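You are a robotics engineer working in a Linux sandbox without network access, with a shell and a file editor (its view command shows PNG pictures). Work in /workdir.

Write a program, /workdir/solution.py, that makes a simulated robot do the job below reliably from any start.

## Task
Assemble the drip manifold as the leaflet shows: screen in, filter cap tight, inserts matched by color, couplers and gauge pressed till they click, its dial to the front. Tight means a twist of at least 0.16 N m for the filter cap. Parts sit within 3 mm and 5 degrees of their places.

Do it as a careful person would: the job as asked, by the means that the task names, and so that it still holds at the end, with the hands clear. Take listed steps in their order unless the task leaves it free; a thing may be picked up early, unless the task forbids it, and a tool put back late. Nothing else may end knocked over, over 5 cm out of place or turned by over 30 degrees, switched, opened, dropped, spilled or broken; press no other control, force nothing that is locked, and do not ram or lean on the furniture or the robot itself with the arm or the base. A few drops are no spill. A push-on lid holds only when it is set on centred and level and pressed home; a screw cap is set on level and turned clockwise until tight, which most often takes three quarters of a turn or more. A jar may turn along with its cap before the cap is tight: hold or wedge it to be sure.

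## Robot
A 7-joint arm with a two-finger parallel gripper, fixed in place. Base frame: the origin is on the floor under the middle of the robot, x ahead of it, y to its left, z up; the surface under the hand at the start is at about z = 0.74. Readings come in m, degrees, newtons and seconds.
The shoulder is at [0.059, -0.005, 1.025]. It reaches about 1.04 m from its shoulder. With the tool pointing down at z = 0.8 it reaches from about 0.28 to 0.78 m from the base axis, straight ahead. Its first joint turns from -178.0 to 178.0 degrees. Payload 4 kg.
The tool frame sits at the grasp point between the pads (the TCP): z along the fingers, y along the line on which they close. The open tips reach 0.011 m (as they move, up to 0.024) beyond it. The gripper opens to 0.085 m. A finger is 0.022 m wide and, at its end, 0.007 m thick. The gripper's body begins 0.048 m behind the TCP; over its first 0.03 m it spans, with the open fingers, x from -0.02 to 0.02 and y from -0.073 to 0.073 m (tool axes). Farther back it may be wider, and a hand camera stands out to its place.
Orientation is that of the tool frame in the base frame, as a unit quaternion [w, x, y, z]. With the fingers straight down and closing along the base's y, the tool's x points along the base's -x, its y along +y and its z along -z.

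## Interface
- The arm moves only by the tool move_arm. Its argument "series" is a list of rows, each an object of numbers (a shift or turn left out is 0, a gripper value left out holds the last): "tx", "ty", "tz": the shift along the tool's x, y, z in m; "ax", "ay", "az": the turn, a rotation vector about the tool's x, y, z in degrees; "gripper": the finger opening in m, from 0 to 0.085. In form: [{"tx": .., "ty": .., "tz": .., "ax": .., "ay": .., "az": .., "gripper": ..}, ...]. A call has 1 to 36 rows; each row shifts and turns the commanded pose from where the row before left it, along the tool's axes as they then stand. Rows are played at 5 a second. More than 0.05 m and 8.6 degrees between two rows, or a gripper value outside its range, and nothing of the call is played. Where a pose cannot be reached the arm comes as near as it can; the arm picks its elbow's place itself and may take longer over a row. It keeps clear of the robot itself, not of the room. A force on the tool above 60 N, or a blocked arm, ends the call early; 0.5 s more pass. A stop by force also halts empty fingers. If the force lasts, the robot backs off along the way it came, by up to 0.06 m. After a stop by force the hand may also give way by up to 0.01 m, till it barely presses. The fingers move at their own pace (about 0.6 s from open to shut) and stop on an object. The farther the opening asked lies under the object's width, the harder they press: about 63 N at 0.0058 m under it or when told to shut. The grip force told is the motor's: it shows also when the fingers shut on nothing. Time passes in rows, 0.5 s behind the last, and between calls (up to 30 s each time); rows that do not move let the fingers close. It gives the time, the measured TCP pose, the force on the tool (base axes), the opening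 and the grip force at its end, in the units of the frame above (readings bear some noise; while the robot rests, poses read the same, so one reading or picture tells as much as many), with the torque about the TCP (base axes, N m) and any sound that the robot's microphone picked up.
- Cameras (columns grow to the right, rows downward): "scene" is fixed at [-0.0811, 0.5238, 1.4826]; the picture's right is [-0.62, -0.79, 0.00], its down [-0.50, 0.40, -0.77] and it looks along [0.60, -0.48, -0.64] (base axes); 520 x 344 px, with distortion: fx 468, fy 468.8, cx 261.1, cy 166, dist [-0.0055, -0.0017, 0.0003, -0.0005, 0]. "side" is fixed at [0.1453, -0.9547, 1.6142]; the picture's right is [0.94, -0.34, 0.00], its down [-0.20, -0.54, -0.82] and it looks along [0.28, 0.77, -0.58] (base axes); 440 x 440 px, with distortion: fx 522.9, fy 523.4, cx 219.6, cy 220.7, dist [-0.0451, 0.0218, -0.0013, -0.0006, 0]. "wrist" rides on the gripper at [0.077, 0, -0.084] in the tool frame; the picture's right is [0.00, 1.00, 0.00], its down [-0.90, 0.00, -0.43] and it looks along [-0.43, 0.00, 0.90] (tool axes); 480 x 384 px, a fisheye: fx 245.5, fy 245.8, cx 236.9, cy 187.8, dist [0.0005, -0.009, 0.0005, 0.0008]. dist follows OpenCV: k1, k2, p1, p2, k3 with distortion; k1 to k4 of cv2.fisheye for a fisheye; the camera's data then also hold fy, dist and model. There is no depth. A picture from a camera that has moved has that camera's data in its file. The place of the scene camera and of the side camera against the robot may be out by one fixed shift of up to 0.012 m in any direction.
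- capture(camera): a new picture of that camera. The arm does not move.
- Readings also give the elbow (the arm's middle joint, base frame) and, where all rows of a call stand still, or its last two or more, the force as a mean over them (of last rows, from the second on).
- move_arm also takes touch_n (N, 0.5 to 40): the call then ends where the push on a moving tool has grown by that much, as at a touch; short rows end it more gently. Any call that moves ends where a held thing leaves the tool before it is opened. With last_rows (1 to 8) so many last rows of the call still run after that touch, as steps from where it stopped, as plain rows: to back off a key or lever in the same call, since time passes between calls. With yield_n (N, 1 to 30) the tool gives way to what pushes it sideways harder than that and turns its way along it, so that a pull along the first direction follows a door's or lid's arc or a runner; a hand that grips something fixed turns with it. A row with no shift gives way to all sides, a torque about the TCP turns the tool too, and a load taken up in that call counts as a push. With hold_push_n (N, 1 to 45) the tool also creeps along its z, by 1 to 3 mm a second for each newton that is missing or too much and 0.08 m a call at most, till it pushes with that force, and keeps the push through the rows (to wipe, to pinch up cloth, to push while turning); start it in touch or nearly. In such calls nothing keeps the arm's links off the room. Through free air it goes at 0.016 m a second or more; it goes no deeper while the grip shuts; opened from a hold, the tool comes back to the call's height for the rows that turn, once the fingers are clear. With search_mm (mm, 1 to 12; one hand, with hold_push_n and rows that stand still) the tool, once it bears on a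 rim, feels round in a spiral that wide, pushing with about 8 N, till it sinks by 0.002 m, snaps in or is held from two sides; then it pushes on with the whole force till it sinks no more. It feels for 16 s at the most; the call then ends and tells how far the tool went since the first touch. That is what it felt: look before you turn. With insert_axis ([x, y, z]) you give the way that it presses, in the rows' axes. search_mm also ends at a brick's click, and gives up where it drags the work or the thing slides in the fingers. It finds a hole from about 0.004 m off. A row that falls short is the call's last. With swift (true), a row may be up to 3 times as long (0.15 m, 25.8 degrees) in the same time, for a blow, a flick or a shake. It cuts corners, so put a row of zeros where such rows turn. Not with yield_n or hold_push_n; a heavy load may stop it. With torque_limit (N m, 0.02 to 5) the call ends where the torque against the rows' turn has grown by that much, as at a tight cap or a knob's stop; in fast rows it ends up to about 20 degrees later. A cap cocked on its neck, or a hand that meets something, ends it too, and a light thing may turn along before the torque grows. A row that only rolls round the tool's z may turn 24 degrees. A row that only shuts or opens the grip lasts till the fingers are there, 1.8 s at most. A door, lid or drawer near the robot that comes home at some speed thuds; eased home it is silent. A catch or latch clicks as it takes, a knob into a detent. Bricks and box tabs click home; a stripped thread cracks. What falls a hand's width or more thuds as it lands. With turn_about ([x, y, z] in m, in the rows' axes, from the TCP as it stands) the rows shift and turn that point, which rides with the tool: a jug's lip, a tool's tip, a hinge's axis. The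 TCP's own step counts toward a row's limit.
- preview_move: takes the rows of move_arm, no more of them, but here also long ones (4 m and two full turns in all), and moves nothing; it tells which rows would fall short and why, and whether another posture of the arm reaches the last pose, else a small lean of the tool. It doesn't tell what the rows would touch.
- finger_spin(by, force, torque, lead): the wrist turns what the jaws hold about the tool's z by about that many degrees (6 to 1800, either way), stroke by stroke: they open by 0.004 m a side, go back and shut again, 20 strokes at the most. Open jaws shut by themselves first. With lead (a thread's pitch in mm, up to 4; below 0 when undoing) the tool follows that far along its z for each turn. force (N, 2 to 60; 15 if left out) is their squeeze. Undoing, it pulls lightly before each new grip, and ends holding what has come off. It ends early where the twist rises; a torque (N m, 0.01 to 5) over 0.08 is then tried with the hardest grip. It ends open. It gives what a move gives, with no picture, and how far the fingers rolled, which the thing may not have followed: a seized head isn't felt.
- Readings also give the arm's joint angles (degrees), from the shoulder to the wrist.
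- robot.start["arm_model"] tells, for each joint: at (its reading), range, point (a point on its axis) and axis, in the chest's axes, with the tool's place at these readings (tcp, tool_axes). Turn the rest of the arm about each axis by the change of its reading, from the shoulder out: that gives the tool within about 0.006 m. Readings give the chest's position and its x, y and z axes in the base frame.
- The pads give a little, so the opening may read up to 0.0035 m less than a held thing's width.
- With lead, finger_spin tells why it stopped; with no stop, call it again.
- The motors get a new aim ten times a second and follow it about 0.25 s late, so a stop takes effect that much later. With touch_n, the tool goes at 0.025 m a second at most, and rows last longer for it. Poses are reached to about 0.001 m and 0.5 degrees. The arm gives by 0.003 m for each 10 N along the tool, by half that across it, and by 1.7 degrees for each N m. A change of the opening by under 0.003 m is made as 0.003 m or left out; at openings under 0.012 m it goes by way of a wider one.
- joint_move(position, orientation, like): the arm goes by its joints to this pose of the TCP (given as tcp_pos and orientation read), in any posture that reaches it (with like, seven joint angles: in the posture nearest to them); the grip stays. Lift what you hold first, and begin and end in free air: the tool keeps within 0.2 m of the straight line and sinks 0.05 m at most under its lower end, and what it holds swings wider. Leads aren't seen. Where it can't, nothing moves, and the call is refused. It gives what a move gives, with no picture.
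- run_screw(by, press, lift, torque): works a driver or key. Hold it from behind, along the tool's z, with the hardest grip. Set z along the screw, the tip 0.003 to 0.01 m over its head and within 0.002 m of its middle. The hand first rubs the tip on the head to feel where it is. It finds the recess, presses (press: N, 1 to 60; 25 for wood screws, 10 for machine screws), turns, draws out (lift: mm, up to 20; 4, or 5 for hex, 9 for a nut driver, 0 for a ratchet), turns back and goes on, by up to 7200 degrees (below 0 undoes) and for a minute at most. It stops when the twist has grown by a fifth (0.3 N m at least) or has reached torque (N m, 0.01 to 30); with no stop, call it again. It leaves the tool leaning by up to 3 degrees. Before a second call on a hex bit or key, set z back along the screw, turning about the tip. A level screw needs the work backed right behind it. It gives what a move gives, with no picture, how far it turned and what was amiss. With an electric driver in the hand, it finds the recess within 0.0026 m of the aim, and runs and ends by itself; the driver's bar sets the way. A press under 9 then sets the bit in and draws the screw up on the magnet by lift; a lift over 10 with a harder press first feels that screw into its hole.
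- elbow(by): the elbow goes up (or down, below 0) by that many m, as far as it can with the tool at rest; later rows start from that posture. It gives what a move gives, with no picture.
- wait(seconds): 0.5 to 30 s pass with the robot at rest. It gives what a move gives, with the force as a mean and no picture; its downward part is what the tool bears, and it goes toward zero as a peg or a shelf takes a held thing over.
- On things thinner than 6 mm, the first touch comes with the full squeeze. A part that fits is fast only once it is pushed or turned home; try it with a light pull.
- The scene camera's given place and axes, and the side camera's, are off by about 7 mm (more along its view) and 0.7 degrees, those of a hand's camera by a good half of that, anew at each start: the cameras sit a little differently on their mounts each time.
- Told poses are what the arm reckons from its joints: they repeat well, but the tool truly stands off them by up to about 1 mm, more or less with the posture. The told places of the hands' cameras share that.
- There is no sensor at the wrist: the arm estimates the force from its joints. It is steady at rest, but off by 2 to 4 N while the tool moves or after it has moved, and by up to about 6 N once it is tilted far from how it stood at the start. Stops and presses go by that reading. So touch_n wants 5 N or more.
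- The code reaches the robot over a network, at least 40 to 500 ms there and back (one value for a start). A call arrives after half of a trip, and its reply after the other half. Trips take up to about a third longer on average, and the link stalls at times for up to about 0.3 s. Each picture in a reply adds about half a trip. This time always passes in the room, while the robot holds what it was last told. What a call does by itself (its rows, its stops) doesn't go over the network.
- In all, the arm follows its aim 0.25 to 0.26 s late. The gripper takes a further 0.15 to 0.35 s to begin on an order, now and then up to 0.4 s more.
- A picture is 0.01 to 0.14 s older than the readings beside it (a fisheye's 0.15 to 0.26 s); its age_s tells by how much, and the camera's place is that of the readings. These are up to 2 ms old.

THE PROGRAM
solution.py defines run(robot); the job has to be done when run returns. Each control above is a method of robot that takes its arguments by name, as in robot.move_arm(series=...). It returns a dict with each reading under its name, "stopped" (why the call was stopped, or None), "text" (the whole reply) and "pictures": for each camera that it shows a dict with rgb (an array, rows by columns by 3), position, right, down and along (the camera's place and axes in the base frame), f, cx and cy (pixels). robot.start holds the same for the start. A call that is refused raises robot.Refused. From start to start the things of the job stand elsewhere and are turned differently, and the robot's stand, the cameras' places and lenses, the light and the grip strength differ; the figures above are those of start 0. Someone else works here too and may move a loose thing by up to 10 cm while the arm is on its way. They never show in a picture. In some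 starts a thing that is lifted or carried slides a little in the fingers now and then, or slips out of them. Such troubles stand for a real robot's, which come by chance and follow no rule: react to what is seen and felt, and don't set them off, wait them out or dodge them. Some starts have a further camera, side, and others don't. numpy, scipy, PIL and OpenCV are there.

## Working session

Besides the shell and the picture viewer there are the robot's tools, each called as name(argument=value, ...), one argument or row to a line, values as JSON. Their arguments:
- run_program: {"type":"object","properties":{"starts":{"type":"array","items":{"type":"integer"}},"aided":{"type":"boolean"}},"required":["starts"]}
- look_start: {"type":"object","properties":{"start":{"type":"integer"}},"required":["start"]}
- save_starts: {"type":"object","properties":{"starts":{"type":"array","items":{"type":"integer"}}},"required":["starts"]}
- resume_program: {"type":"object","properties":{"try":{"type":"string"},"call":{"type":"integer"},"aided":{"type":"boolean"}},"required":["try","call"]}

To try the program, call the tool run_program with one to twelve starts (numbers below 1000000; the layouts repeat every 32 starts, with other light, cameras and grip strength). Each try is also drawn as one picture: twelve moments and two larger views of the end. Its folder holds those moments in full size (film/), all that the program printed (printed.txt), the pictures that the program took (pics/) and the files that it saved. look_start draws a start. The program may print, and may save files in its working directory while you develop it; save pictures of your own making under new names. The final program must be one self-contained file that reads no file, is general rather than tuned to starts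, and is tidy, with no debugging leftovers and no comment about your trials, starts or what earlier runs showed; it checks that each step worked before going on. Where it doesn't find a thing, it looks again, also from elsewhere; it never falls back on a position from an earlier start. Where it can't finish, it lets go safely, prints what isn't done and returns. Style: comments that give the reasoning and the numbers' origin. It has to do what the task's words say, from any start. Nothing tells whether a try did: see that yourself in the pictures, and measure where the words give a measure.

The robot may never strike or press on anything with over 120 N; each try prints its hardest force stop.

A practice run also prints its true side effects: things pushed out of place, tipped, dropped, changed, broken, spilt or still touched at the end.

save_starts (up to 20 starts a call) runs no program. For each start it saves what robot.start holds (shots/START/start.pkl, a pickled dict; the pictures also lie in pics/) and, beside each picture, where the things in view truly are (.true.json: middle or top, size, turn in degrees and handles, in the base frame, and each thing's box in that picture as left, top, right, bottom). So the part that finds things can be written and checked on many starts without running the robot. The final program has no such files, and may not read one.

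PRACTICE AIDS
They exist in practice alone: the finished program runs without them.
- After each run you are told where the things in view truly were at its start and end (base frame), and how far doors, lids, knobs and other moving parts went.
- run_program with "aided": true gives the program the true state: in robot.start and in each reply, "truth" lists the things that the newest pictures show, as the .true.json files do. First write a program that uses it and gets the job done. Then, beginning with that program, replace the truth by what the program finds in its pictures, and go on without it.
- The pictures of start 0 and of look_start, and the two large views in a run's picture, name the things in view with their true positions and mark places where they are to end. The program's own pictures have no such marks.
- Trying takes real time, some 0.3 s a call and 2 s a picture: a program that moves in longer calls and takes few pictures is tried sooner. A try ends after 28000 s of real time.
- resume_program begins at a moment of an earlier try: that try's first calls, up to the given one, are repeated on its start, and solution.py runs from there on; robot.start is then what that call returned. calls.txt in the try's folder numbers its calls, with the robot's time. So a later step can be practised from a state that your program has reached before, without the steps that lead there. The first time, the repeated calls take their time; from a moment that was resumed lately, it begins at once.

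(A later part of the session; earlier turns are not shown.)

```bash
cd /workdir; cat src/f_move.py src/g_plan.py
```

```text
TABLE = 0.74
LOOSE_HEIGHT = 0.08  # no loose part stands higher; they may be moved at any time, so all travel stays above
TRAVEL_GAP = 0.015
SIGHT_GAP = 0.015  # more height over a port, so that the camera sees the part's foot clear of the port behind it
TOUCH = 8.0  # N; the force reading is off by up to 4 N in motion


class Trouble(Exception):
    """A step went otherwise than planned, and may be tried again."""


class Hopeless(Exception):
    """The job can't be finished."""


def layer(top):
    """Everything below this height, as an obstacle."""
    return Block(np.eye(3), [0, 0, top - 1], [3, 3, 1])


@functools.lru_cache(maxsize=None)
def hand_points(millimetres):
    return np.vstack(fingers(millimetres / 1000) + [HAND_BODY])


def gaps(points, blocks):
    """The least distance from the points to each block; a thinned set will do for the far ones."""
    rough = [block.distance(points[::23]).min() for block in blocks]
    return np.array([block.distance(points).min() if gap < 0.07 else gap for block, gap in zip(blocks, rough)])


def hover(p, R, body, blocks):
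    """The lowest place straight above p from where the hand can travel."""
    points, rise = body @ R.T + p, 0.0
    while rise < 0.3 and (missing := TRAVEL_GAP - gaps(points + rise * UP, blocks).min()) > 0:
        rise += max(missing, 0.004)
    return p + rise * UP


class Arm:
    """The robot's controls in the base frame, with the latest readings."""

    def __init__(self, robot):
        self.robot, self.kinematics, self.mount = robot, Kinematics(robot.start), np.zeros(6)
        self.load = np.zeros((0, 3))  # points on what the fingers hold, in the tool frame
        self.clicked = False
        self.read(robot.start)

    def read(self, reply):
        self.p, self.q = np.array(reply["tcp_pos"]), np.array(reply["joint angles"])
        self.R = Rotation.from_quat(np.roll(reply["orientation"], -1)).as_matrix()
        self.opening = min(max(reply["opening"], 0.0), 0.085)
        self.clicked |= "snap" in str(reply.get("heard"))
        return reply

    def body(self):
        return np.vstack([hand_points(round(1000 * self.opening)), self.load])

    def view(self, picture):
        view = View(picture, self.mount)
        # The fingers' model is good to 2 mm, which is 5 px at their distance.
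        view.cover([points @ view.tool.T + view.tcp for points in fingers(self.opening)], 4)
        return view

    def mask_load(self, view):
        view.cover([self.load @ view.tool.T + view.tcp] if len(self.load) else [], 4)
        return view

    def look(self):
        self.read(self.robot.wait(seconds=0.5))  # the picture is up to 0.26 s old
        return self.view(self.robot.capture(camera="wrist")["pictures"]["wrist"])

    def grip(self, opening):
        self.read(self.robot.move_arm(series=[{"gripper": float(np.clip(opening, 0, 0.085))}, {"tz": 0.0}]))

    def glide(self, p, R=None, touch=None):
        """In a straight line to this pose. Returns why it stopped early, if it did."""
        twist = rotvec(self.R.T @ (self.R if R is None else R))
        step = 0.005 if touch else 0.025
        count = max(math.ceil(np.linalg.norm(p - self.p) / step), math.ceil(np.degrees(np.linalg.norm(twist)) / 6), 1)
        count, rows = min(count, 35), []
        for i in range(count):
            shift = (p - self.p) / count @ self.R @ cv2.Rodrigues(twist * i / count)[0]
            rows.append(dict(zip(("tx", "ty", "tz", "ax", "ay", "az"), map(float, [*shift, *np.degrees(twist / count)]))))
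        guard = {"touch_n": touch} if touch else {}
        return self.read(self.robot.move_arm(series=rows + [{"tz": 0.0}], **guard))["stopped"]

    def push(self, force, axis=None, search=None):
        """Presses along the tool (or this axis) and eases off again."""
        how = {"search_mm": search} if search else {}
        along = {} if axis is None else {"insert_axis": (axis @ self.R).tolist()}
        self.read(self.robot.move_arm(series=[{"tz": 0.0}] * 10, hold_push_n=min(force, 45), **along, **how))
        if force > 45 and not self.clicked:
            # That is the most the arm holds by itself. The rest comes from its give, 0.3 mm for each newton.
            self.read(self.robot.move_arm(series=[{"tz": 0.0003 * (force - 45) / 3}] * 3 + [{"tz": 0.0}] * 3))
        self.read(self.robot.move_arm(series=[{"tz": 0.0}] * 6, hold_push_n=3, **along))

    def slide(self, way, force):
        """Moves by this much at 12 mm a second while pressing down."""
        count = math.ceil(np.linalg.norm(way) / 0.0025)
        row = dict(zip(("tx", "ty", "tz"), map(float, way @ self.R / count)))
        self.read(self.robot.move_arm(series=[row] * count + [{"tz": 0.0}] * 3, hold_push_n=force, insert_axis=(-UP @ self.R).tolist()))

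    def rise(self, blocks):
        """Straight up till the hand is clear of the blocks."""
        if gaps(self.body() @ self.R.T + self.p, blocks).min() < TRAVEL_GAP - 0.003:
            self.glide(hover(self.p, self.R, self.body(), blocks))

    def raised(self, p, R, height):
        """The pose lifted to this height and drawn toward the shoulder until it can be reached, with its joints."""
        p, inward = np.array([p[0], p[1], height]), -heading(bearing(p - self.kinematics.shoulder))
        for shift in np.arange(0, 0.25, 0.02):
            q = self.kinematics.posture(p + shift * inward, R)
            if q is not None:
                return p + shift * inward, R, q
        return None

    def least_gap(self, postures, blocks):
        """The hand's least distance from the blocks while the joints turn evenly from posture to posture."""
        body, least = self.body(), np.inf
        for a, b in zip(postures, postures[1:]):
            for q in np.linspace(a, b, 2 + int(np.abs(b - a).max() / 2.5)):
                p, R = self.kinematics.forward(q)[:2]
                least = min(least, gaps(body @ R.T + p, blocks).min())
        return least

    def travel(self, p, R, blocks):
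        """By the joints to a pose in free air, over the lowest way that stays clear of the blocks."""
        goal = self.kinematics.posture(p, R)
        if goal is None or self.least_gap([goal, goal], blocks) < TRAVEL_GAP / 2:
            raise Trouble("a pose is out of reach")
        self.rise(blocks)
        needed = max(min(TRAVEL_GAP, *(self.least_gap([q, q], blocks) for q in (self.q, goal))) - 0.003, 0.003)
        for height in min(self.p[2], p[2]) + np.arange(0, 0.45, 0.025):
            way = [self.raised(*end, height) for end in ((self.p, self.R), (p, R)) if end[0][2] < height - 0.01]
            way.append((p, R, goal))
            if None not in way and self.least_gap([self.q] + [q for _, _, q in way], blocks) > needed:
                break
        else:
            raise Trouble("no free way")
        for pose in way:
            self.swing(*pose)

    def swing(self, p, R, q, splits=3):
        """One move by the joints. It is refused if it bows too far from the straight line, and is then made in halves."""
        orientation = np.roll(Rotation.from_matrix(R).as_quat(), 1)
        try:
            reply = self.read(self.robot.joint_move(position=p.tolist(), orientation=orientation.tolist(), like=q.tolist()))
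        except self.robot.Refused as refusal:
            if not splits:
                raise Trouble(str(refusal)) from refusal
            middle = (self.q + q) / 2
            self.swing(*self.kinematics.forward(middle)[:2], middle, splits - 1)
            return self.swing(p, R, q, splits - 1)
        if reply["stopped"]:
            raise Trouble(reply["stopped"])


class Bench:
    """What stands on the table, as far as it has been seen."""

    def __init__(self, manifold, fixtures):
        self.manifold, self.fixtures, self.table = manifold, fixtures, manifold.p[2]
        self.parts, self.holder = [], []

    def others(self, part):
        return [other for other in self.parts if not np.allclose(other.middle, part.middle)]

    def forget(self, part):
        self.parts = self.others(part)

    def blocks(self, but=None):
        loose = [block for part in (self.others(but) if but else self.parts) for block in part.blocks()]
        return self.manifold.blocks() + self.fixtures + self.holder + loose

    def travel_blocks(self):
        return self.blocks() + [layer(self.table + LOOSE_HEIGHT)]

    def plausible(self, point):
        return np.linalg.norm(point - self.manifold.p) < 0.7 and all(block.distance(point) > 0 for block in self.fixtures)

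    def update(self, kinds, views):
        """Takes the loose parts from these pictures. Those that they don't account for stay where they were known."""
        found = detect(kinds, views, self.table, self.plausible, self.manifold.blocks() + self.fixtures)
        for old in sorted(self.parts, key=lambda part: sum(view.faces(part.middle) for view in views)):
            if (sum(part.kind is old.kind for part in found) < kinds.count(old.kind)
                    and all(np.linalg.norm(part.middle - old.middle) > 0.02 for part in found)):
                found.append(old)
        self.parts = found
        # The holder, 190 by 50 by 22 mm, has the gauge 72 mm from its middle and the inserts in a row before the dial.
        held = [part for part in found if part.rest is part.kind.in_holder]
        for gauge in [part for part in held if part.kind is GAUGE]:
            row = -0.03 * gauge.R[:, 1]
            row = row + sum(part.p - gauge.p for part in held if unit(row) @ unit(part.p - gauge.p + 1e-9) > 0.97)
            centre = np.array([*gauge.p[:2], self.table + 0.011]) + 0.072 * heading(bearing(row))
            self.holder = [Block(turn(UP, bearing(row)), centre, [0.097, 0.027, 0.011])]

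    def port_poses(self, kind, x):
        """The axes, foot and cost for a part in its port. A small part may be let go 7 mm deep, to slide in by itself.

        A gauge that can't be set in with its dial to the front is turned later, which is a detour."""
        foot = self.manifold.point(x, 0, max(kind.seat, kind.mouth - 0.007) if kind.width < 0.02 else kind.seat)
        return [(self.manifold.R @ turn(UP, yaw), foot, 6 if yaw and kind is GAUGE else 0) for yaw in range(0, 360, 15)]

    def table_poses(self, kind, rest):
        """The same on the freest spot in front of the manifold. A part lies along it, so the wrist can lean either way."""
        spots = [self.manifold.point(x, y, rest.height) for x in np.arange(-0.14, 0.15, 0.02) for y in (-0.11, -0.125, -0.14)]
        spot = max(spots, key=lambda spot: min(min(block.distance(spot) for block in self.blocks()), 0.075)
                   - 0.03 * np.linalg.norm(spot - self.manifold.p))
        turns = [self.manifold.R @ turn(UP, yaw) @ rest.R @ turn(UP, spin)
                 for yaw in ((90, -90) if rest.turns else [0]) for spin in ([0] if kind is GAUGE else range(0, 360, 15))]
        return [(R, spot - R[:, 2] * kind.length / 2, 0) for R in turns]


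class Grasp:
    """A part's axes and foot in the tool frame, its width between the pads, and the opening that they come with."""

    def __init__(self, kind, R, p, width, opening):
        self.kind, self.R, self.p, self.width, self.opening = kind, R, p, width, opening
        self.lean = math.degrees(math.acos(np.clip(-R[2, 2], -1, 1)))

    def points(self):
        return self.kind.shape.skin @ self.R.T + self.p

    def tool(self, R, p):
        """The TCP and the tool's axes that give the part the axes R and the foot p."""
        return p - R @ self.R.T @ self.p, R @ self.R.T

    def moved(self, x):
        """Shifted by x[:3] and turned by the rotation vector x[3:] about the spot where the pads bear."""
        axis, R = self.R[:, 2], cv2.Rodrigues(np.array(x[3:], float))[0]
        pivot = self.p + axis * (axis @ ((fingertip(self.width) - 0.009) * UP - self.p))
        return Grasp(self.kind, R @ self.R, pivot + x[:3] + R @ (self.p - pivot), self.width, self.opening)


# Where a part may bear on the pads: across them and back from their tips (m), and what that costs against a deep,
# central hold. A leaning hand needs the pads' corners for thin parts, or the tips would meet the table.
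PADS = [(0, 0.009, 0), (0, 0.006, 0.4), (0.005, 0.005, 1), (-0.005, 0.005, 1), (0.007, 0.003, 2), (-0.007, 0.003, 2)]
PLAYS = [(0.016, 0), (0.008, 2.5)]  # how much wider than a part the fingers come, and the cost of less room for error


def slant_cost(R):
    """Grows as the tool leaves the vertical, and faster as its jaws leave the level."""
    tilt, roll = math.degrees(math.acos(np.clip(-R[2, 2], -1, 1))), math.degrees(math.asin(min(abs(R[2, 1]), 1)))
    return (tilt / 32) ** 2 + (roll / 12) ** 2 if tilt < 63 and roll < 31 else np.inf


def ways_to_hold(kind, leans):
    """The part's axes in the tool frame, where on its axis the pads bear, its width there, and what speaks against it."""
    for side in range(0, 360, 90 if kind is GAUGE else 15):
        # The jaws close across the part's axis. The gauge is taken by its rim, and by its faces only if need be.
        width, cost = (0.02, 6) if kind is GAUGE and side % 180 == 0 else (kind.width, 0)
        for lean, (rank, hold) in itertools.product(leans, enumerate(kind.holds)):
            # A part that is set in at a slant has to be gripped anew before it is pressed or turned.
            yield hand(side, lean).T, hold, width, cost + 3 * rank + (1.5 if lean else 0)
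        if kind.reversible:  # its flat ends serve to lift it away from a wall
            yield turn(X, 90) @ turn(UP, side), kind.length / 2, kind.length, 3


class Planner:
    """Chooses how to hold a part, so that the hand can come straight down both where it is and where it goes."""

    def __init__(self, kinematics, bench):
        self.kinematics, self.bench = kinematics, bench

    def pose_cost(self, p, R, blocks, grasp=None, laden=False):
        """How crowded and how awkward a pose is with this grasp, or with shut fingers; inf where it can't be taken."""
        body = np.vstack([hand_points(round(1000 * opening)) for opening in ((grasp.width, grasp.opening) if grasp else [0])])
        points = body @ R.T + p
        if (self.kinematics.stretch(p + 0.03 * UP, R) > MOST_STRETCH or points[:, 2].min() < self.bench.table + 0.0015
                or (room := gaps(points, blocks)).min() < 0.0015):
            return np.inf
        # The hand also has to get there from the height at which it travels, with or without the part. 4 mm are to spare.
        top = hover(p, R, np.vstack([body, grasp.points()]) if laden else body, blocks + [layer(self.bench.table + LOOSE_HEIGHT)])
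        top = top + max(SIGHT_GAP * laden + 0.004, p[2] + 0.04 - top[2]) * UP
        high = self.kinematics.posture(top, R)
        if high is None or (low := self.kinematics.posture(p, R)) is None or np.abs(high - low).max() > 45:
            return np.inf
        crowding = np.sum((np.maximum(0.012 - room, 0) / 0.005) ** 2)
        strain = (max(self.kinematics.stretch(top, R) - 0.955, 0) / 0.015) ** 2
        return crowding + strain + (low[6] / 200) ** 2 + (low[4] / 80) ** 2 + abs(low[2]) / 80

    def best_place(self, grasp, poses):
        """The cost and the best one of these poses for a part that is held so."""
        best, blocks = (np.inf, None), self.bench.blocks()
        options = [(slant_cost(grasp.tool(R, p)[1]) + extra, R, p) for R, p, extra in poses]
        for cost, R, p in sorted(options, key=lambda option: option[0]):
            if cost < best[0]:
                cost += self.pose_cost(*grasp.tool(R, p), blocks, grasp, laden=True)
                best = min(best, (cost, (R, p)), key=lambda option: option[0])
        return best

    def best_grasp(self, part, poses=None):
        """The best reading of the part and grasp to take it to one of these poses, or None. Without poses: a straight hold."""
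        kind, options = part.kind, []
        for reading in part.readings():
            for R, hold, width, cost in ways_to_hold(kind, range(-180, 180, 10) if poses else [0]):
                cost += slant_cost(reading.R @ R.T)
                for (across, bite, shallow), (play, tight) in itertools.product(PADS, PLAYS) if cost < np.inf else ():
                    foot = np.array([across, 0, fingertip(width) - bite]) - hold * R[:, 2]
                    options.append((cost + shallow + tight, reading, Grasp(kind, R, foot, width, min(width + play, 0.085))))
        least, best, places, blocks = np.inf, None, {}, self.bench.blocks(but=part)
        for cost, reading, grasp in sorted(options, key=lambda option: option[0]):
            # Grasps that differ only by a turn of a round part about its axis have the same cost where it goes.
            key = tuple(np.r_[grasp.R.ravel() if kind is GAUGE else grasp.R[:, 2], grasp.p, grasp.opening].round(4))
            if cost + places.get(key, 0) >= least:
                continue
            p, R = grasp.tool(reading.R, reading.p)
            cost += self.pose_cost(p, R, blocks, grasp, laden=bool(poses))
            opened = hand_points(round(1000 * grasp.opening)) @ R.T + p
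            if cost >= least or any(gaps(opened + dz * UP, part.blocks()).min() < 0.002 for dz in (0, 0.01, 0.02)):
                continue
            if key not in places:
                places[key] = self.best_place(grasp, poses)[0] if poses else 0
            if cost + places[key] < least:
                least, best = cost + places[key], (reading, grasp)
        return best

    def best_drag(self, part):
        """For a part that can't be gripped: a pose with the shut fingertips on it, and a way to pull it. May be None."""
        blocks, skin = self.bench.blocks(but=part), part.skin()
        top = np.array([*(part.p + part.kind.holds[-1] * part.R[:, 2])[:2], skin[:, 2].max()])

        def room(way):
            return min(gaps(skin + way, blocks).min(), 0.04)

        # The way runs into nothing, and ends with more room and, if that can be had, nearer to the front of the manifold.
        ways = [length * heading(degrees) for degrees in range(0, 360, 15) for length in (0.025, 0.05)]
        ways = [way for way in ways if min(room(share * way) for share in (0.25, 0.5, 0.75, 1)) > min(room(0), 0) - 0.001]
        ways.sort(key=lambda way: 0.5 * np.linalg.norm(top + way - self.bench.manifold.point(0, -0.12, 0)) - room(way))
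        for way in ways[:6]:
            options = []
            for side, lean in itertools.product(range(0, 360, 30), (0, -20, 20, -40, 40)):
                R = hand(side, lean)
                p = top - R @ [0.011 * np.sign(lean), 0, fingertip(0)]  # a leaning hand bears with the tips' lower edge
                cost = slant_cost(R) + sum(self.pose_cost(p + share * way, R, blocks) for share in (0, 0.5, 1))
                options.append((cost, p, R))
            cost, p, R = min(options, key=lambda option: option[0])
            if cost < np.inf:
                return p, R, way
        return None
```

```bash
cd /workdir; cat src/h_job.py
```

```text
ATTEMPTS = 8
CAP_TORQUE = 0.26  # N m; 0.16 is asked for, and the wrist's twist is only an estimate
CAP_PITCH = 3.0  # mm a turn
# Places to look from, in the manifold's frame: the TCP, the camera's bearing and the hand's lean.
HIGH_VIEWS = [(-0.2, -0.03, 0.32, 180, -10), (0.3, -0.03, 0.32, 0, -10)]
# Opposite bearings and leans tell the camera's shift on its mount from a shift of the manifold.
LOW_VIEWS = [(0.33, 0, 0.17, 0, -10), (0.12, 0, 0.16, 0, 20), (-0.08, 0, 0.16, 0, -20), (-0.2, 0, 0.17, 0, -10),
             (0.03, -0.02, 0.17, 90, 0), (-0.25, 0, 0.17, 180, -10), (-0.1, 0, 0.16, 180, 20), (0.08, 0, 0.16, 180, -20),
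             (0.28, 0, 0.17, 180, -10)]


class Job:
    def __init__(self, robot):
        self.robot, self.arm = robot, Arm(robot)
        self.bench = self.planner = self.held = None
        self.steps = []  # what is left to do: a kind of part and its port
        self.last_seen = {}  # where each kind of part went missing

    # Looking

    def look_from(self, p, R, blocks):
        """A picture from this pose or the nearest one within reach, in a list; empty if the hand can't get there."""
        pose = self.arm.raised(p, R, p[2])
        if pose is None:
            return []
        try:
            self.arm.travel(*pose[:2], blocks)
        except Trouble:
            return []
        return [self.arm.mask_load(self.arm.look())]

    def tour(self, manifold, places, blocks):
        return [view for x, y, z, side, lean in places
                for view in self.look_from(manifold.point(x, y, z), hand(manifold.yaw + side, lean), blocks)]

    def find_manifold(self, blocks):
        """The manifold and a picture from above it. The first pictures give hints; else the hand looks all round."""
        first = [self.arm.view(p) if camera == "wrist" else View(p) for camera, p in self.robot.start["pictures"].items()]
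        hints = [guess.p for guess in (rough_manifold(view, TABLE) for view in first) if guess]
        hints += [0.55 * heading(degrees) + TABLE * UP for degrees in (0, 40, 80, -40, -80)]
        self.arm.grip(0.085)
        for _ in range(len(hints) + 4):
            if not hints:
                break
            place = hints.pop(0)
            for view in self.look_from(place - 0.06 * heading(bearing(place)) + 0.32 * UP, hand(bearing(place), -15), blocks):
                guess = rough_manifold(view, TABLE)
                if guess and np.linalg.norm(guess.p - place) > 0.1:
                    hints.insert(0, guess.p)
                elif guess:
                    manifold, _, agree = calibrate(guess, [view], self.arm.mount, (12, 8, 5, 3, 2))
                    if agree > 0.45:
                        return manifold, view
        raise Trouble("the manifold was not found")

    def survey(self):
        """Finds the manifold, the things round it and the parts, and calibrates the hand camera on the way."""
        unknown = [layer(TABLE + 0.28)]  # the leaflet, the tallest thing, is 0.265 m high
        manifold, view = self.find_manifold(unknown)
        views = [view] + self.tour(manifold, HIGH_VIEWS, unknown)
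        views += self.tour(manifold, LOW_VIEWS, find_leaflet(views, manifold) + [layer(TABLE + 0.1)])
        manifold, self.arm.mount, agree = calibrate(manifold, views, self.arm.mount, (10, 6, 4, 3, 2, 2))
        if agree < 0.4:
            raise Trouble("the pictures of the manifold don't agree")
        self.bench = Bench(manifold, find_leaflet(views, manifold) + find_hose(views, manifold))
        self.planner = Planner(self.arm.kinematics, self.bench)
        self.steps = ([(SCREEN, FILTER_X), (CAP, FILTER_X)] + [(INSERTS[c], x) for c, x in zip(manifold.colours, OUTLETS_X)]
                      + [(COUPLER, x) for x in OUTLETS_X] + [(GAUGE, GAUGE_X)])
        self.bench.update([kind for kind, _ in self.steps], views)

    def find(self, kind):
        """A loose part of this kind, the nearest first. One that is missing is looked for, as it may lie in the way."""
        manifold, kinds = self.bench.manifold, [kind for kind, _ in self.steps]
        x, y, _ = (self.last_seen.get(kind, manifold.p) - manifold.p) @ manifold.R
        # Round where it went missing; then along the table, nearest first, in front of the manifold and behind it.
        tours = [[(x, min(y, 0.05), 0.2, side, -10) for side in (0, 90, 180)]]
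        tours += [[(along, -0.12, 0.2, 0, -10), (along, 0.04, 0.2, 90, 0), (along, -0.04, 0.2, 180, -10)]
                  for along in sorted(np.arange(-0.45, 0.5, 0.15), key=lambda along: abs(along - x))]
        while len(known := [part for part in self.bench.parts if part.kind is kind]) < kinds.count(kind) and tours:
            self.arm.grip(0.085)
            self.bench.update(kinds, self.tour(manifold, tours.pop(0), self.bench.travel_blocks()))
        if not known:
            raise Hopeless(f"the {kind.name} was not found")
        return min(known, key=lambda part: np.linalg.norm(part.p[:2]))

    def confirm(self, part):
        """The part as a new picture shows it. Someone may have moved it."""
        self.bench.forget(part)
        self.last_seen[part.kind] = part.middle
        seen = refine(part, [self.arm.look()], (8, 5, 3, 2, 2), up=0.002 if part.rest is part.kind.in_port else 0.0005)
        if seen.score < 0.3:
            raise Trouble(f"the {part.kind.name} is not where it was")
        self.bench.parts.append(seen)
        return seen

    def relocate(self):
        """Finds the manifold anew, as it isn't fixed to the table either."""
        old, table = self.bench.manifold, self.bench.table
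        places = [(0.1, 0, 0.27, 0, -10), (0, 0, 0.27, 90, 0), (-0.05, 0, 0.27, 180, -10)]
        views = self.tour(old, places, self.bench.fixtures + [layer(table + 0.13)])
        guesses = [old] + [old.at(guess.p, guess.yaw) for guess in (rough_manifold(view, table) for view in views) if guess]
        fits = [calibrate(guess, views, self.arm.mount, (12, 8, 5, 3, 2, 2), doubt=0.01) for guess in guesses if views]
        manifold, _, agree = max(fits, key=lambda fit: fit[2], default=(None, None, 0))
        if agree > 0.35:
            self.bench.manifold = manifold

    def inspect(self, kind, x):
        """The part that sits in this port, at the height and turn that a picture from the side shows, or None."""
        self.arm.grip(0.085)
        # Never along the manifold, where the next port could be taken for the part. The dial is seen from the front.
        sides, pictures = [270, 320, 220, 90, 40] if kind is GAUGE else [90, 40, 140, 320, 220], 0
        while sides and pictures < 3:
            manifold = self.bench.manifold
            guesses = [Part(kind, kind.in_port, manifold.point(x, 0, height + kind.length / 2), manifold.yaw + yaw)
                       for height in np.arange(kind.home, kind.mouth, 0.006)
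                       for yaw in range(0, 360, 20 if kind is GAUGE else 360)]
            blocks = self.bench.travel_blocks() + guesses[-1].blocks()
            for view in self.tour(manifold, [(x, 0, kind.mouth + kind.length + 0.015, sides.pop(0), 20)], blocks):
                pictures += 1
                bare = copy.copy(view)
                bare.cover([kind.in_port.shape.skin @ part.R.T + part.p for part in guesses], 4)
                shift = port_shift(manifold, x, bare)
                if shift is None:
                    self.relocate()
                    continue
                likely = sorted((part.moved(*shift) for part in guesses), key=lambda part: -part.match(view))[:6]
                seen = max((refine(part, [view], (5, 3, 2, 2), across=0.0003, up=0.004) for part in likely),
                           key=lambda part: part.score)
                if seen.score > 0.4:
                    return seen.moved(*-shift)
        return None

    # Handling

    def rise(self):
        self.arm.rise(self.bench.travel_blocks())

    def hold(self, grasp):
        self.held, self.arm.load = grasp, grasp.points() if grasp else np.zeros((0, 3))

    def check_hold(self):
        """The opening may read 3.5 mm under a held thing's width."""
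        kind = self.held.kind
        if not -0.004 < self.arm.opening - self.held.width < 0.003:
            self.hold(None)
            self.last_seen[kind] = self.arm.p
            raise Trouble(f"the {kind.name} is not in the fingers")

    def take(self, part, grasp):
        """Comes down on the part with open fingers and closes them. It is looked at from above and again from close by."""
        arm = self.arm
        arm.grip(grasp.opening)
        p, R = grasp.tool(part.R, part.p)
        arm.travel(hover(p, R, arm.body(), self.bench.travel_blocks()), R, self.bench.travel_blocks())
        part = self.confirm(part)
        p, R = grasp.tool(part.R, part.p)
        arm.glide(np.array([*p[:2], arm.p[2]]), R)
        if arm.glide(p, R, TOUCH) and arm.p[2] > p[2] + 0.003:
            self.bench.forget(part)
            raise Trouble(f"the hand met something on its way to the {part.kind.name}")
        part = self.confirm(part)
        p, R = grasp.tool(part.R, part.p)
        if np.linalg.norm(p - arm.p) > 0.001:
            arm.glide(p, R, TOUCH)
        arm.grip(0)
        self.bench.forget(part)
        # The jaws centre the part and square it; along the pads it stays where it was seen.
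        foot = (part.p - arm.p) @ arm.R
        self.hold(grasp.moved(np.r_[(foot - grasp.p) * [1, 0, 1], 0, 0, 0]))
        self.check_hold()

    def look_in_hand(self):
        """Follows a slide of the part in the fingers. Returns the picture with the part masked."""
        view, grasp = self.arm.look(), self.held
        self.check_hold()

        def sights(x):
            moved = grasp.moved(x)
            return [(grasp.kind.shape, view, view.tool @ moved.R, view.tcp + view.tool @ moved.p)]

        # A part can pivot between the pads, and the gauge can also roll on its rim.
        spin = np.hypot([0.01, 0.04, 0.01], 0.05 * grasp.R[:, 1] * (grasp.kind is GAUGE))
        x, _ = fit_edges(sights, np.zeros(6), [0.001, 0.0005, 0.002, *spin], (8, 5, 3, 2, 2))
        self.hold(grasp.moved(x))
        return self.arm.mask_load(view)

    def carry(self, poses):
        """Lifts the held part and brings it over the best of these poses, which is returned."""
        pose = self.planner.best_place(self.held, poses)[1]
        if pose is None:
            raise Trouble(f"there is no way to set the {self.held.kind.name} down")
        self.rise()
        self.check_hold()
        p, R = self.held.tool(*pose)
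        blocks = self.bench.travel_blocks()
        try:
            self.arm.travel(hover(p, R, self.arm.body(), blocks) + SIGHT_GAP * UP, R, blocks)
        finally:
            self.check_hold()
        return pose

    def lower(self, R, foot):
        """Brings the held part straight down to this pose, till it is felt. Returns how far its foot stays above."""
        p, tool = self.held.tool(R, foot)
        self.arm.glide(np.array([*p[:2], self.arm.p[2]]), tool)
        self.arm.glide(p - 0.003 * UP, tool, TOUCH)
        self.check_hold()
        return self.arm.p[2] - p[2]

    def let_go(self):
        kind, arm = self.held.kind, self.arm
        foot, R = arm.p + arm.R @ self.held.p, arm.R @ self.held.R
        arm.grip(self.held.opening)
        self.hold(None)
        arm.rise(self.bench.travel_blocks() + [solid.block(R, foot) for solid in kind.shape.solids])

    def set_down(self, rests):
        """Puts the held part on the table in front of the manifold, to be found and taken anew."""
        kind = self.held.kind
        poses = [pose for rest in rests for pose in self.bench.table_poses(kind, rest)]
        R, foot = self.carry(poses)
        self.lower(R, foot)
        self.let_go()
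        self.last_seen[kind] = foot

    def free_hand(self):
        """After a trouble: what is still held goes on the table, at worst right below, and the hand gets clear."""
        try:
            if self.held:
                self.set_down(self.held.kind.rests)
        except Trouble as trouble:
            print(f"  {trouble}")
        if self.held:
            self.arm.glide(np.array([*self.arm.p[:2], self.bench.table]), touch=TOUCH)
            self.let_go()
        self.rise()

    def drag(self, part, p, R, way):
        """Pulls a part along the table under the shut fingertips."""
        arm, blocks = self.arm, self.bench.travel_blocks()
        arm.grip(0.085)
        arm.travel(hover(p, R, arm.body(), blocks), R, blocks)
        seen = self.confirm(part)
        self.bench.forget(seen)
        arm.grip(0)
        arm.glide(p + seen.middle - part.middle - 0.005 * UP, R, TOUCH)
        arm.slide(way, 8)
        self.rise()

    def shift(self, part):
        """Moves a part that can't be taken to its port from where it is: it is laid down nearer by, or else dragged."""
        for rest in part.kind.stages:
            if plan := self.planner.best_grasp(part, self.bench.table_poses(part.kind, rest)):
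                self.take(*plan)
                return self.set_down([rest])
        if plan := self.planner.best_drag(part):
            return self.drag(part, *plan)
        self.bench.forget(part)
        raise Trouble(f"the {part.kind.name} can't be reached")

    def fetch(self, kind, x):
        """Ends holding a part in a way that suits the port."""
        for _ in range(4):
            part = self.find(kind)
            if plan := self.planner.best_grasp(part, self.bench.port_poses(kind, x)):
                return self.take(*plan)
            self.shift(part)
        raise Trouble(f"the {kind.name} can't be gripped to suit its port")

    def seat(self, x):
        """Sets the held part into its port, by sight and then by feel. If both fail, the manifold may have moved."""
        kind = self.held.kind
        for _ in range(3):
            R, foot = self.carry(self.bench.port_poses(kind, x))
            self.arm.clicked = False
            shift = port_shift(self.bench.manifold, x, self.look_in_hand())
            if shift is not None:
                short = self.lower(R, foot + shift)
                if short > 0.003:
                    self.arm.push(10, axis=-UP, search=5)
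                    self.check_hold()
                    short = self.arm.p[2] - self.held.tool(R, foot + shift)[0][2]
                if short < 0.004:
                    return
            self.relocate()
        raise Trouble(f"the {kind.name} won't go into its port")

    def unscrew(self):
        """Till the fingers end shut on the cap, which means that it has come off."""
        for _ in range(3):
            self.arm.read(self.robot.finger_spin(by=-720, force=40, lead=-CAP_PITCH))
            if self.arm.opening < CAP.width + 0.003:
                break
        self.check_hold()

    def screw_tight(self):
        """The thread has three turns. Returns whether the twist rose to the torque."""
        for _ in range(3):
            reply = self.arm.read(self.robot.finger_spin(by=720, force=20, torque=CAP_TORQUE, lead=CAP_PITCH))
            if "torque" in (reply["stopped"] or ""):
                return True
        return False

    def press_on_top(self, top):
        """With the shut fingertips, for a fit that takes more force than the pads' friction can pass on."""
        arm, touching = self.arm, top + fingertip(0) * UP
        arm.glide(touching + 0.012 * UP)
        arm.grip(0)
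        arm.glide(touching - 0.008 * UP, touch=TOUCH)
        for force in (32, 44, 53):  # a push fit takes up to 45 N, and the reading may be 4 N out
            if not arm.clicked:
                arm.push(force)
        arm.glide(touching + 0.02 * UP)

    def fasten(self):
        """Turns or presses the held part home and lets it go. Returns whether it was felt or heard to be fast."""
        arm, kind = self.arm, self.held.kind
        top = arm.p + arm.R @ (self.held.p + kind.length * self.held.R[:, 2])
        if kind is CAP:
            fast = self.screw_tight()
        elif kind.seat == kind.home:
            arm.push(12)
            fast = True
        else:
            arm.push(20)
            fast = arm.clicked
        self.let_go()
        if not fast and kind is not CAP:
            self.press_on_top(top)
            fast = arm.clicked
        return fast

    def sits_right(self, part, height):
        """Within 2.5 mm of this height over the table and 4 degrees of the manifold's bearing (3 and 5 are allowed)."""
        return part.p[2] < self.bench.table + height + 0.0025 and abs(wrap(part.yaw - self.bench.manifold.yaw)) < 4

    def attempt(self, kind, x, placed, anew):
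        """One go at a step. A part that is `placed` in its port is gripped straight and, if need be, set in `anew`."""
        if placed:
            plan = self.planner.best_grasp(placed)
            if plan is None:
                raise Trouble(f"the {kind.name} can't be gripped in its port")
            self.bench.parts.append(placed)
            self.take(*plan)
            if anew and kind is CAP:
                self.unscrew()
        else:
            self.fetch(kind, x)
        if anew:
            self.seat(x)
        if self.held.lean < 5:
            return self.fasten()
        self.let_go()
        return True if kind.seat == kind.home else None

    def install(self, kind, x):
        """Goes on till a picture shows the part at home, and it was felt or heard to be fast."""
        placed, anew = None, True
        for _ in range(ATTEMPTS):
            fast = None
            try:
                fast = self.attempt(kind, x, placed, anew)
            except (Trouble, self.robot.Refused) as trouble:
                print(f"  {trouble}")
                self.free_hand()
            placed = self.inspect(kind, x)
            if placed and fast and self.sits_right(placed, kind.home):
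                return
            # Only a part that sits well and has yet to be fastened stays in.
            anew = not (placed and fast is None and self.sits_right(placed, kind.seat))
        raise Hopeless(f"the {kind.name} could not be fitted")

    def do(self):
        for _ in range(3):
            try:
                self.survey()
                break
            except Trouble as trouble:
                print(f"  {trouble}")
        else:
            raise Hopeless("the bench could not be made out")
        while self.steps:
            kind, x = self.steps[0]
            self.install(kind, x)
            self.bench.manifold.add(*self.steps.pop(0))
            print(f"{kind.name} fitted")

    def withdraw(self):
        """Ends with empty fingers, 0.2 m over the table."""
        if self.bench:
            self.free_hand()
            self.arm.rise([layer(self.bench.table + 0.2)])


def run(robot):
    job = Job(robot)
    try:
        job.do()
    except (Hopeless, Trouble, robot.Refused) as trouble:
        print(f"Stopped, as {trouble}. Not done: {', '.join(kind.name for kind, _ in job.steps) or 'the whole job'}.")
    job.withdraw()
```

```bash
cd /workdir; kill 4552; grep -c ok /tmp/d0.txt; grep -v " ok " /tmp/d0.txt | head; cat rerun.py; cat exp/drop2.py; cat exp/trace.py exp/log.py; ls runs | tail -20
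```

```text
85
11 FAIL the filter cap could not be fitted [0.29 0.61] -45 5s ["the filter cap can't be gripped in its port"]
# replays a run with its own solution.py up to call index `stop`; returns the namespace and the job
import glob,pickle
from replay import Replay,End
def rerun(run,s,stop):
    d=glob.glob(f'/workdir/runs/{run}_start{s}')[0]; L=pickle.load(open(d+'/log.pkl','rb')); ns={}
    exec(open(d+'/solution.py').read(),ns)
    job=ns['Job'](ns['Logged'](Replay(L,stop)))
    try: job.do()
    except End as e: print('ended at',e)
    return ns,job,L

import random
_carry = Job.carry
_count = {}
def carry(self, poses):
    kind, arm = self.held.kind, self.arm
    n = _count.get(kind, 0)
    rng = random.Random(str(self.robot.start['tcp_pos']) + kind.name + str(SEED) + str(n))
    if n < DROPS.get(kind.name.split()[-1], 0) and poses[0][1][2] > self.bench.table + 0.028:
        _count[kind] = n + 1
        f = rng.choice([0, 0, 0.05, 0.15, 0.3, 0.5]); goal = poses[0][1]
        d = (goal - arm.p) * [1, 1, 0]
        if f == 0: arm.glide(arm.p + rng.uniform(0.04, 0.09) * UP)
        else:
            self.rise(); p = arm.p + f * d
            arm.travel(hover(p, arm.R, arm.body(), self.bench.travel_blocks()), arm.R, self.bench.travel_blocks())
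        v = unit(d) * rng.uniform(0.003, 0.012) * (0.3 if f == 0 else 1) + 0.003 * UP
        row = dict(zip(('tx', 'ty', 'tz'), map(float, v @ arm.R)))
        arm.read(self.robot.move_arm(series=[dict(row, gripper=min(arm.opening + 0.012, 0.085))] + [row] * 3))
        arm.grip(0); print('  DROP', kind.name, f)
    return _carry(self, poses)
Job.carry = carry
_survey = Job.survey
def survey(self):
    _survey(self)
    self.steps.sort(key=lambda step: step[0].name.split()[-1] not in DROPS)
Job.survey = survey
_install = Job.install
def install(self, kind, x):
    if kind.name.split()[-1] not in DROPS: raise Hopeless('test over')
    _install(self, kind, x)
Job.install = install


def _mm(v): return np.round(np.array(v) * 1000, 1)
def _truth(job, kind, near):
    name = kind.name.replace(' insert', ' flow insert')
    T = [t for t in (job.robot.truth or []) if t['name'] == name]
    return min(T, key=lambda t: np.linalg.norm(t['centre'] - near)) if T else None
def _vs(job, kind, middle):
    t = _truth(job, kind, middle)
    return '' if t is None else 'vs truth %s tilt %s yaw %s' % (_mm(middle - t['centre']), t['tilt'], t['yaw'])
def _wrap(cls, name, after):
    f = getattr(cls, name)
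    def g(self, *a, **k):
        before = copy.copy(self.__dict__)
        r = f(self, *a, **k); log = self.robot.log
        print('    [%d] %s' % (len(log) - 1, name), after(self, r, before, *a, **k)); return r
    setattr(cls, name, g)
_last = {}
_fit = fit_edges
def fit_edges(*a, **k):
    r = _fit(*a, **k); _last['fit'] = r; return r
_refine = refine
def refine(*a, **k):
    r = _refine(*a, **k); _last['refine'] = r; return r
_ps = port_shift
def port_shift(*a):
    r = _ps(*a); print('      port', r if r is None else _mm(r), 'agree %.2f' % _last['fit'][1]); return r
def _tilt(R): return 't%.0f%s r%.0f' % (np.degrees(np.arccos(np.clip(-R[2, 2], -1, 1))), 'L' if R[2, 0] < -0.01 else '', np.degrees(np.arcsin(R[2, 1])))
_wrap(Job, 'survey', lambda j, r, b: (j.bench.manifold.p, round(j.bench.manifold.yaw, 2), _mm(j.arm.mount[:3]), len(j.bench.parts)))
_wrap(Job, 'confirm', lambda j, r, b, p: '%s score %.2f (agree %.2f) moved %s %s' % (p.kind.name, r.score, _last['fit'][1], _mm(r.middle - p.middle), _vs(j, p.kind, r.middle)))
_wrap(Job, 'take', lambda j, r, b, p, g: '%s lean %.0f open %.4f off %s q %s' % (_tilt(j.arm.R), g.lean, j.arm.opening, _mm(j.held.p - g.p), j.arm.q.round().astype(int)))
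_wrap(Job, 'look_in_hand', lambda j, r, b: 'shift %s rot %s agree %.2f %s %s' % (_mm(_last['fit'][0][:3]), np.degrees(_last['fit'][0][3:]).round(1), _last['fit'][1], _tilt(j.arm.R), _vs(j, j.held.kind, j.arm.p + j.arm.R @ (j.held.p + j.held.R[:, 2] * j.held.kind.length / 2))))
_wrap(Job, 'lower', lambda j, r, b, R, f: 'short %.1f xy %s F %s' % (1000 * r, _mm(j.arm.p - j.held.tool(R, f)[0])[:2], j.robot.log[-1][2]['contact_force']))
_wrap(Job, 'inspect', lambda j, r, b, k, x: 'none' if r is None else 'score %.2f over home %.1f yaw %.1f %s' % (r.score, 1000 * (r.p[2] - j.bench.table - k.home), wrap(r.yaw - j.bench.manifold.yaw), _vs(j, k, r.middle)))
_wrap(Job, 'screw_tight', lambda j, r, b: (r, j.arm.p, j.robot.log[-1][2]['ft_torque'], j.robot.log[-1][2]['stopped']))
_wrap(Arm, 'push', lambda a, r, b, f, **k: '%s N snap %s moved %s F %s -> %s' % (f, a.clicked, _mm(a.p - b['p']), a.robot.log[-2][2]['contact_force'], a.robot.log[-1][2]['contact_force']))
_wrap(Job, 'find', lambda j, r, b, k: '%s at %s %s' % (k.name, r.middle, (k.rests.index(r.rest), round(r.yaw), round(r.slope), round(r.score, 2), _vs(j, k, r.middle))))
_wrap(Job, 'drag', lambda j, r, b, part, p, R, way: '%s way %s' % (_tilt(R), _mm(way)))
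_wrap(Arm, 'slide', lambda a, r, b, w, f: 'moved %s F %s' % (_mm(a.p - b['p']), a.robot.log[-1][2]['contact_force']))
_wrap(Job, 'relocate', lambda j, r, b: (j.bench.manifold.p, j.bench.manifold.yaw))
_wrap(Job, 'set_down', lambda j, r, b, k: '')
_wrap(Job, 'press_on_top', lambda j, r, b, t: j.arm.clicked)
_T = Trouble.__init__
def _t(self, *a):
    _T(self, *a)
    if 'not where' in a[0]: print('      (score %.2f agree %.2f)' % (_last['refine'].score, _last['fit'][1]))
Trouble.__init__ = _t


import pickle, time, traceback
np.set_printoptions(precision=4, suppress=True, linewidth=170)
_print = print; _lines = []
def print(*a): _lines.append(' '.join(map(str, a)))
class Logged:
    def __init__(s, robot):
        s._r = robot; s.start = robot.start; s.Refused = robot.Refused; s.log = [('start', {}, robot.start)]; s.truth = robot.start.get('truth')
    def __getattr__(s, name):
        f = getattr(s._r, name)
        def call(**kw):
            try: r = f(**kw)
            except s.Refused as e:
                s.log.append((name, kw, str(e))); print('   REFUSED', name, e); raise
            s.log.append((name, kw, {k: v for k, v in r.items() if k != 'arm_model'}))
            if name == 'capture': s.truth = r.get('truth')
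            odd = [l for l in r['text'].split('\n') if l.split(':')[0] in ('heard',) or (l.startswith('stopped') and 'changed by as much' not in l)]
            if odd: print('   [%d] %s' % (len(s.log) - 1, name), [l[:150] for l in odd])
            return r
        return call
_run = run
def run(robot):
    robot = Logged(robot); t = time.process_time()
    try: _run(robot)
    except Exception: print(traceback.format_exc())
    pickle.dump(robot.log, open('log.pkl', 'wb'))
    open('trace.txt', 'w').write('\n'.join(_lines) + '\n')
    _print('|'.join(l.strip()[:60] for l in _lines if not l.startswith('   ') and not l.endswith(' fitted'))[:500], sum(l.endswith(' fitted') for l in _lines), 'fitted')
    _print('calls', len(robot.log), 'pics', sum(l[0] == 'capture' for l in robot.log), 'cpu %.0f' % (time.process_time() - t))
015_start13
015_start16
015_start4
015_start9
016_start33
016_start38
016_start42
017_start1
018_start1
019_start2
020_start2
021_start11
021_start17
021_start3
021_start5
021_start8
022_start11
022_start14
022_start7
022_start8
```

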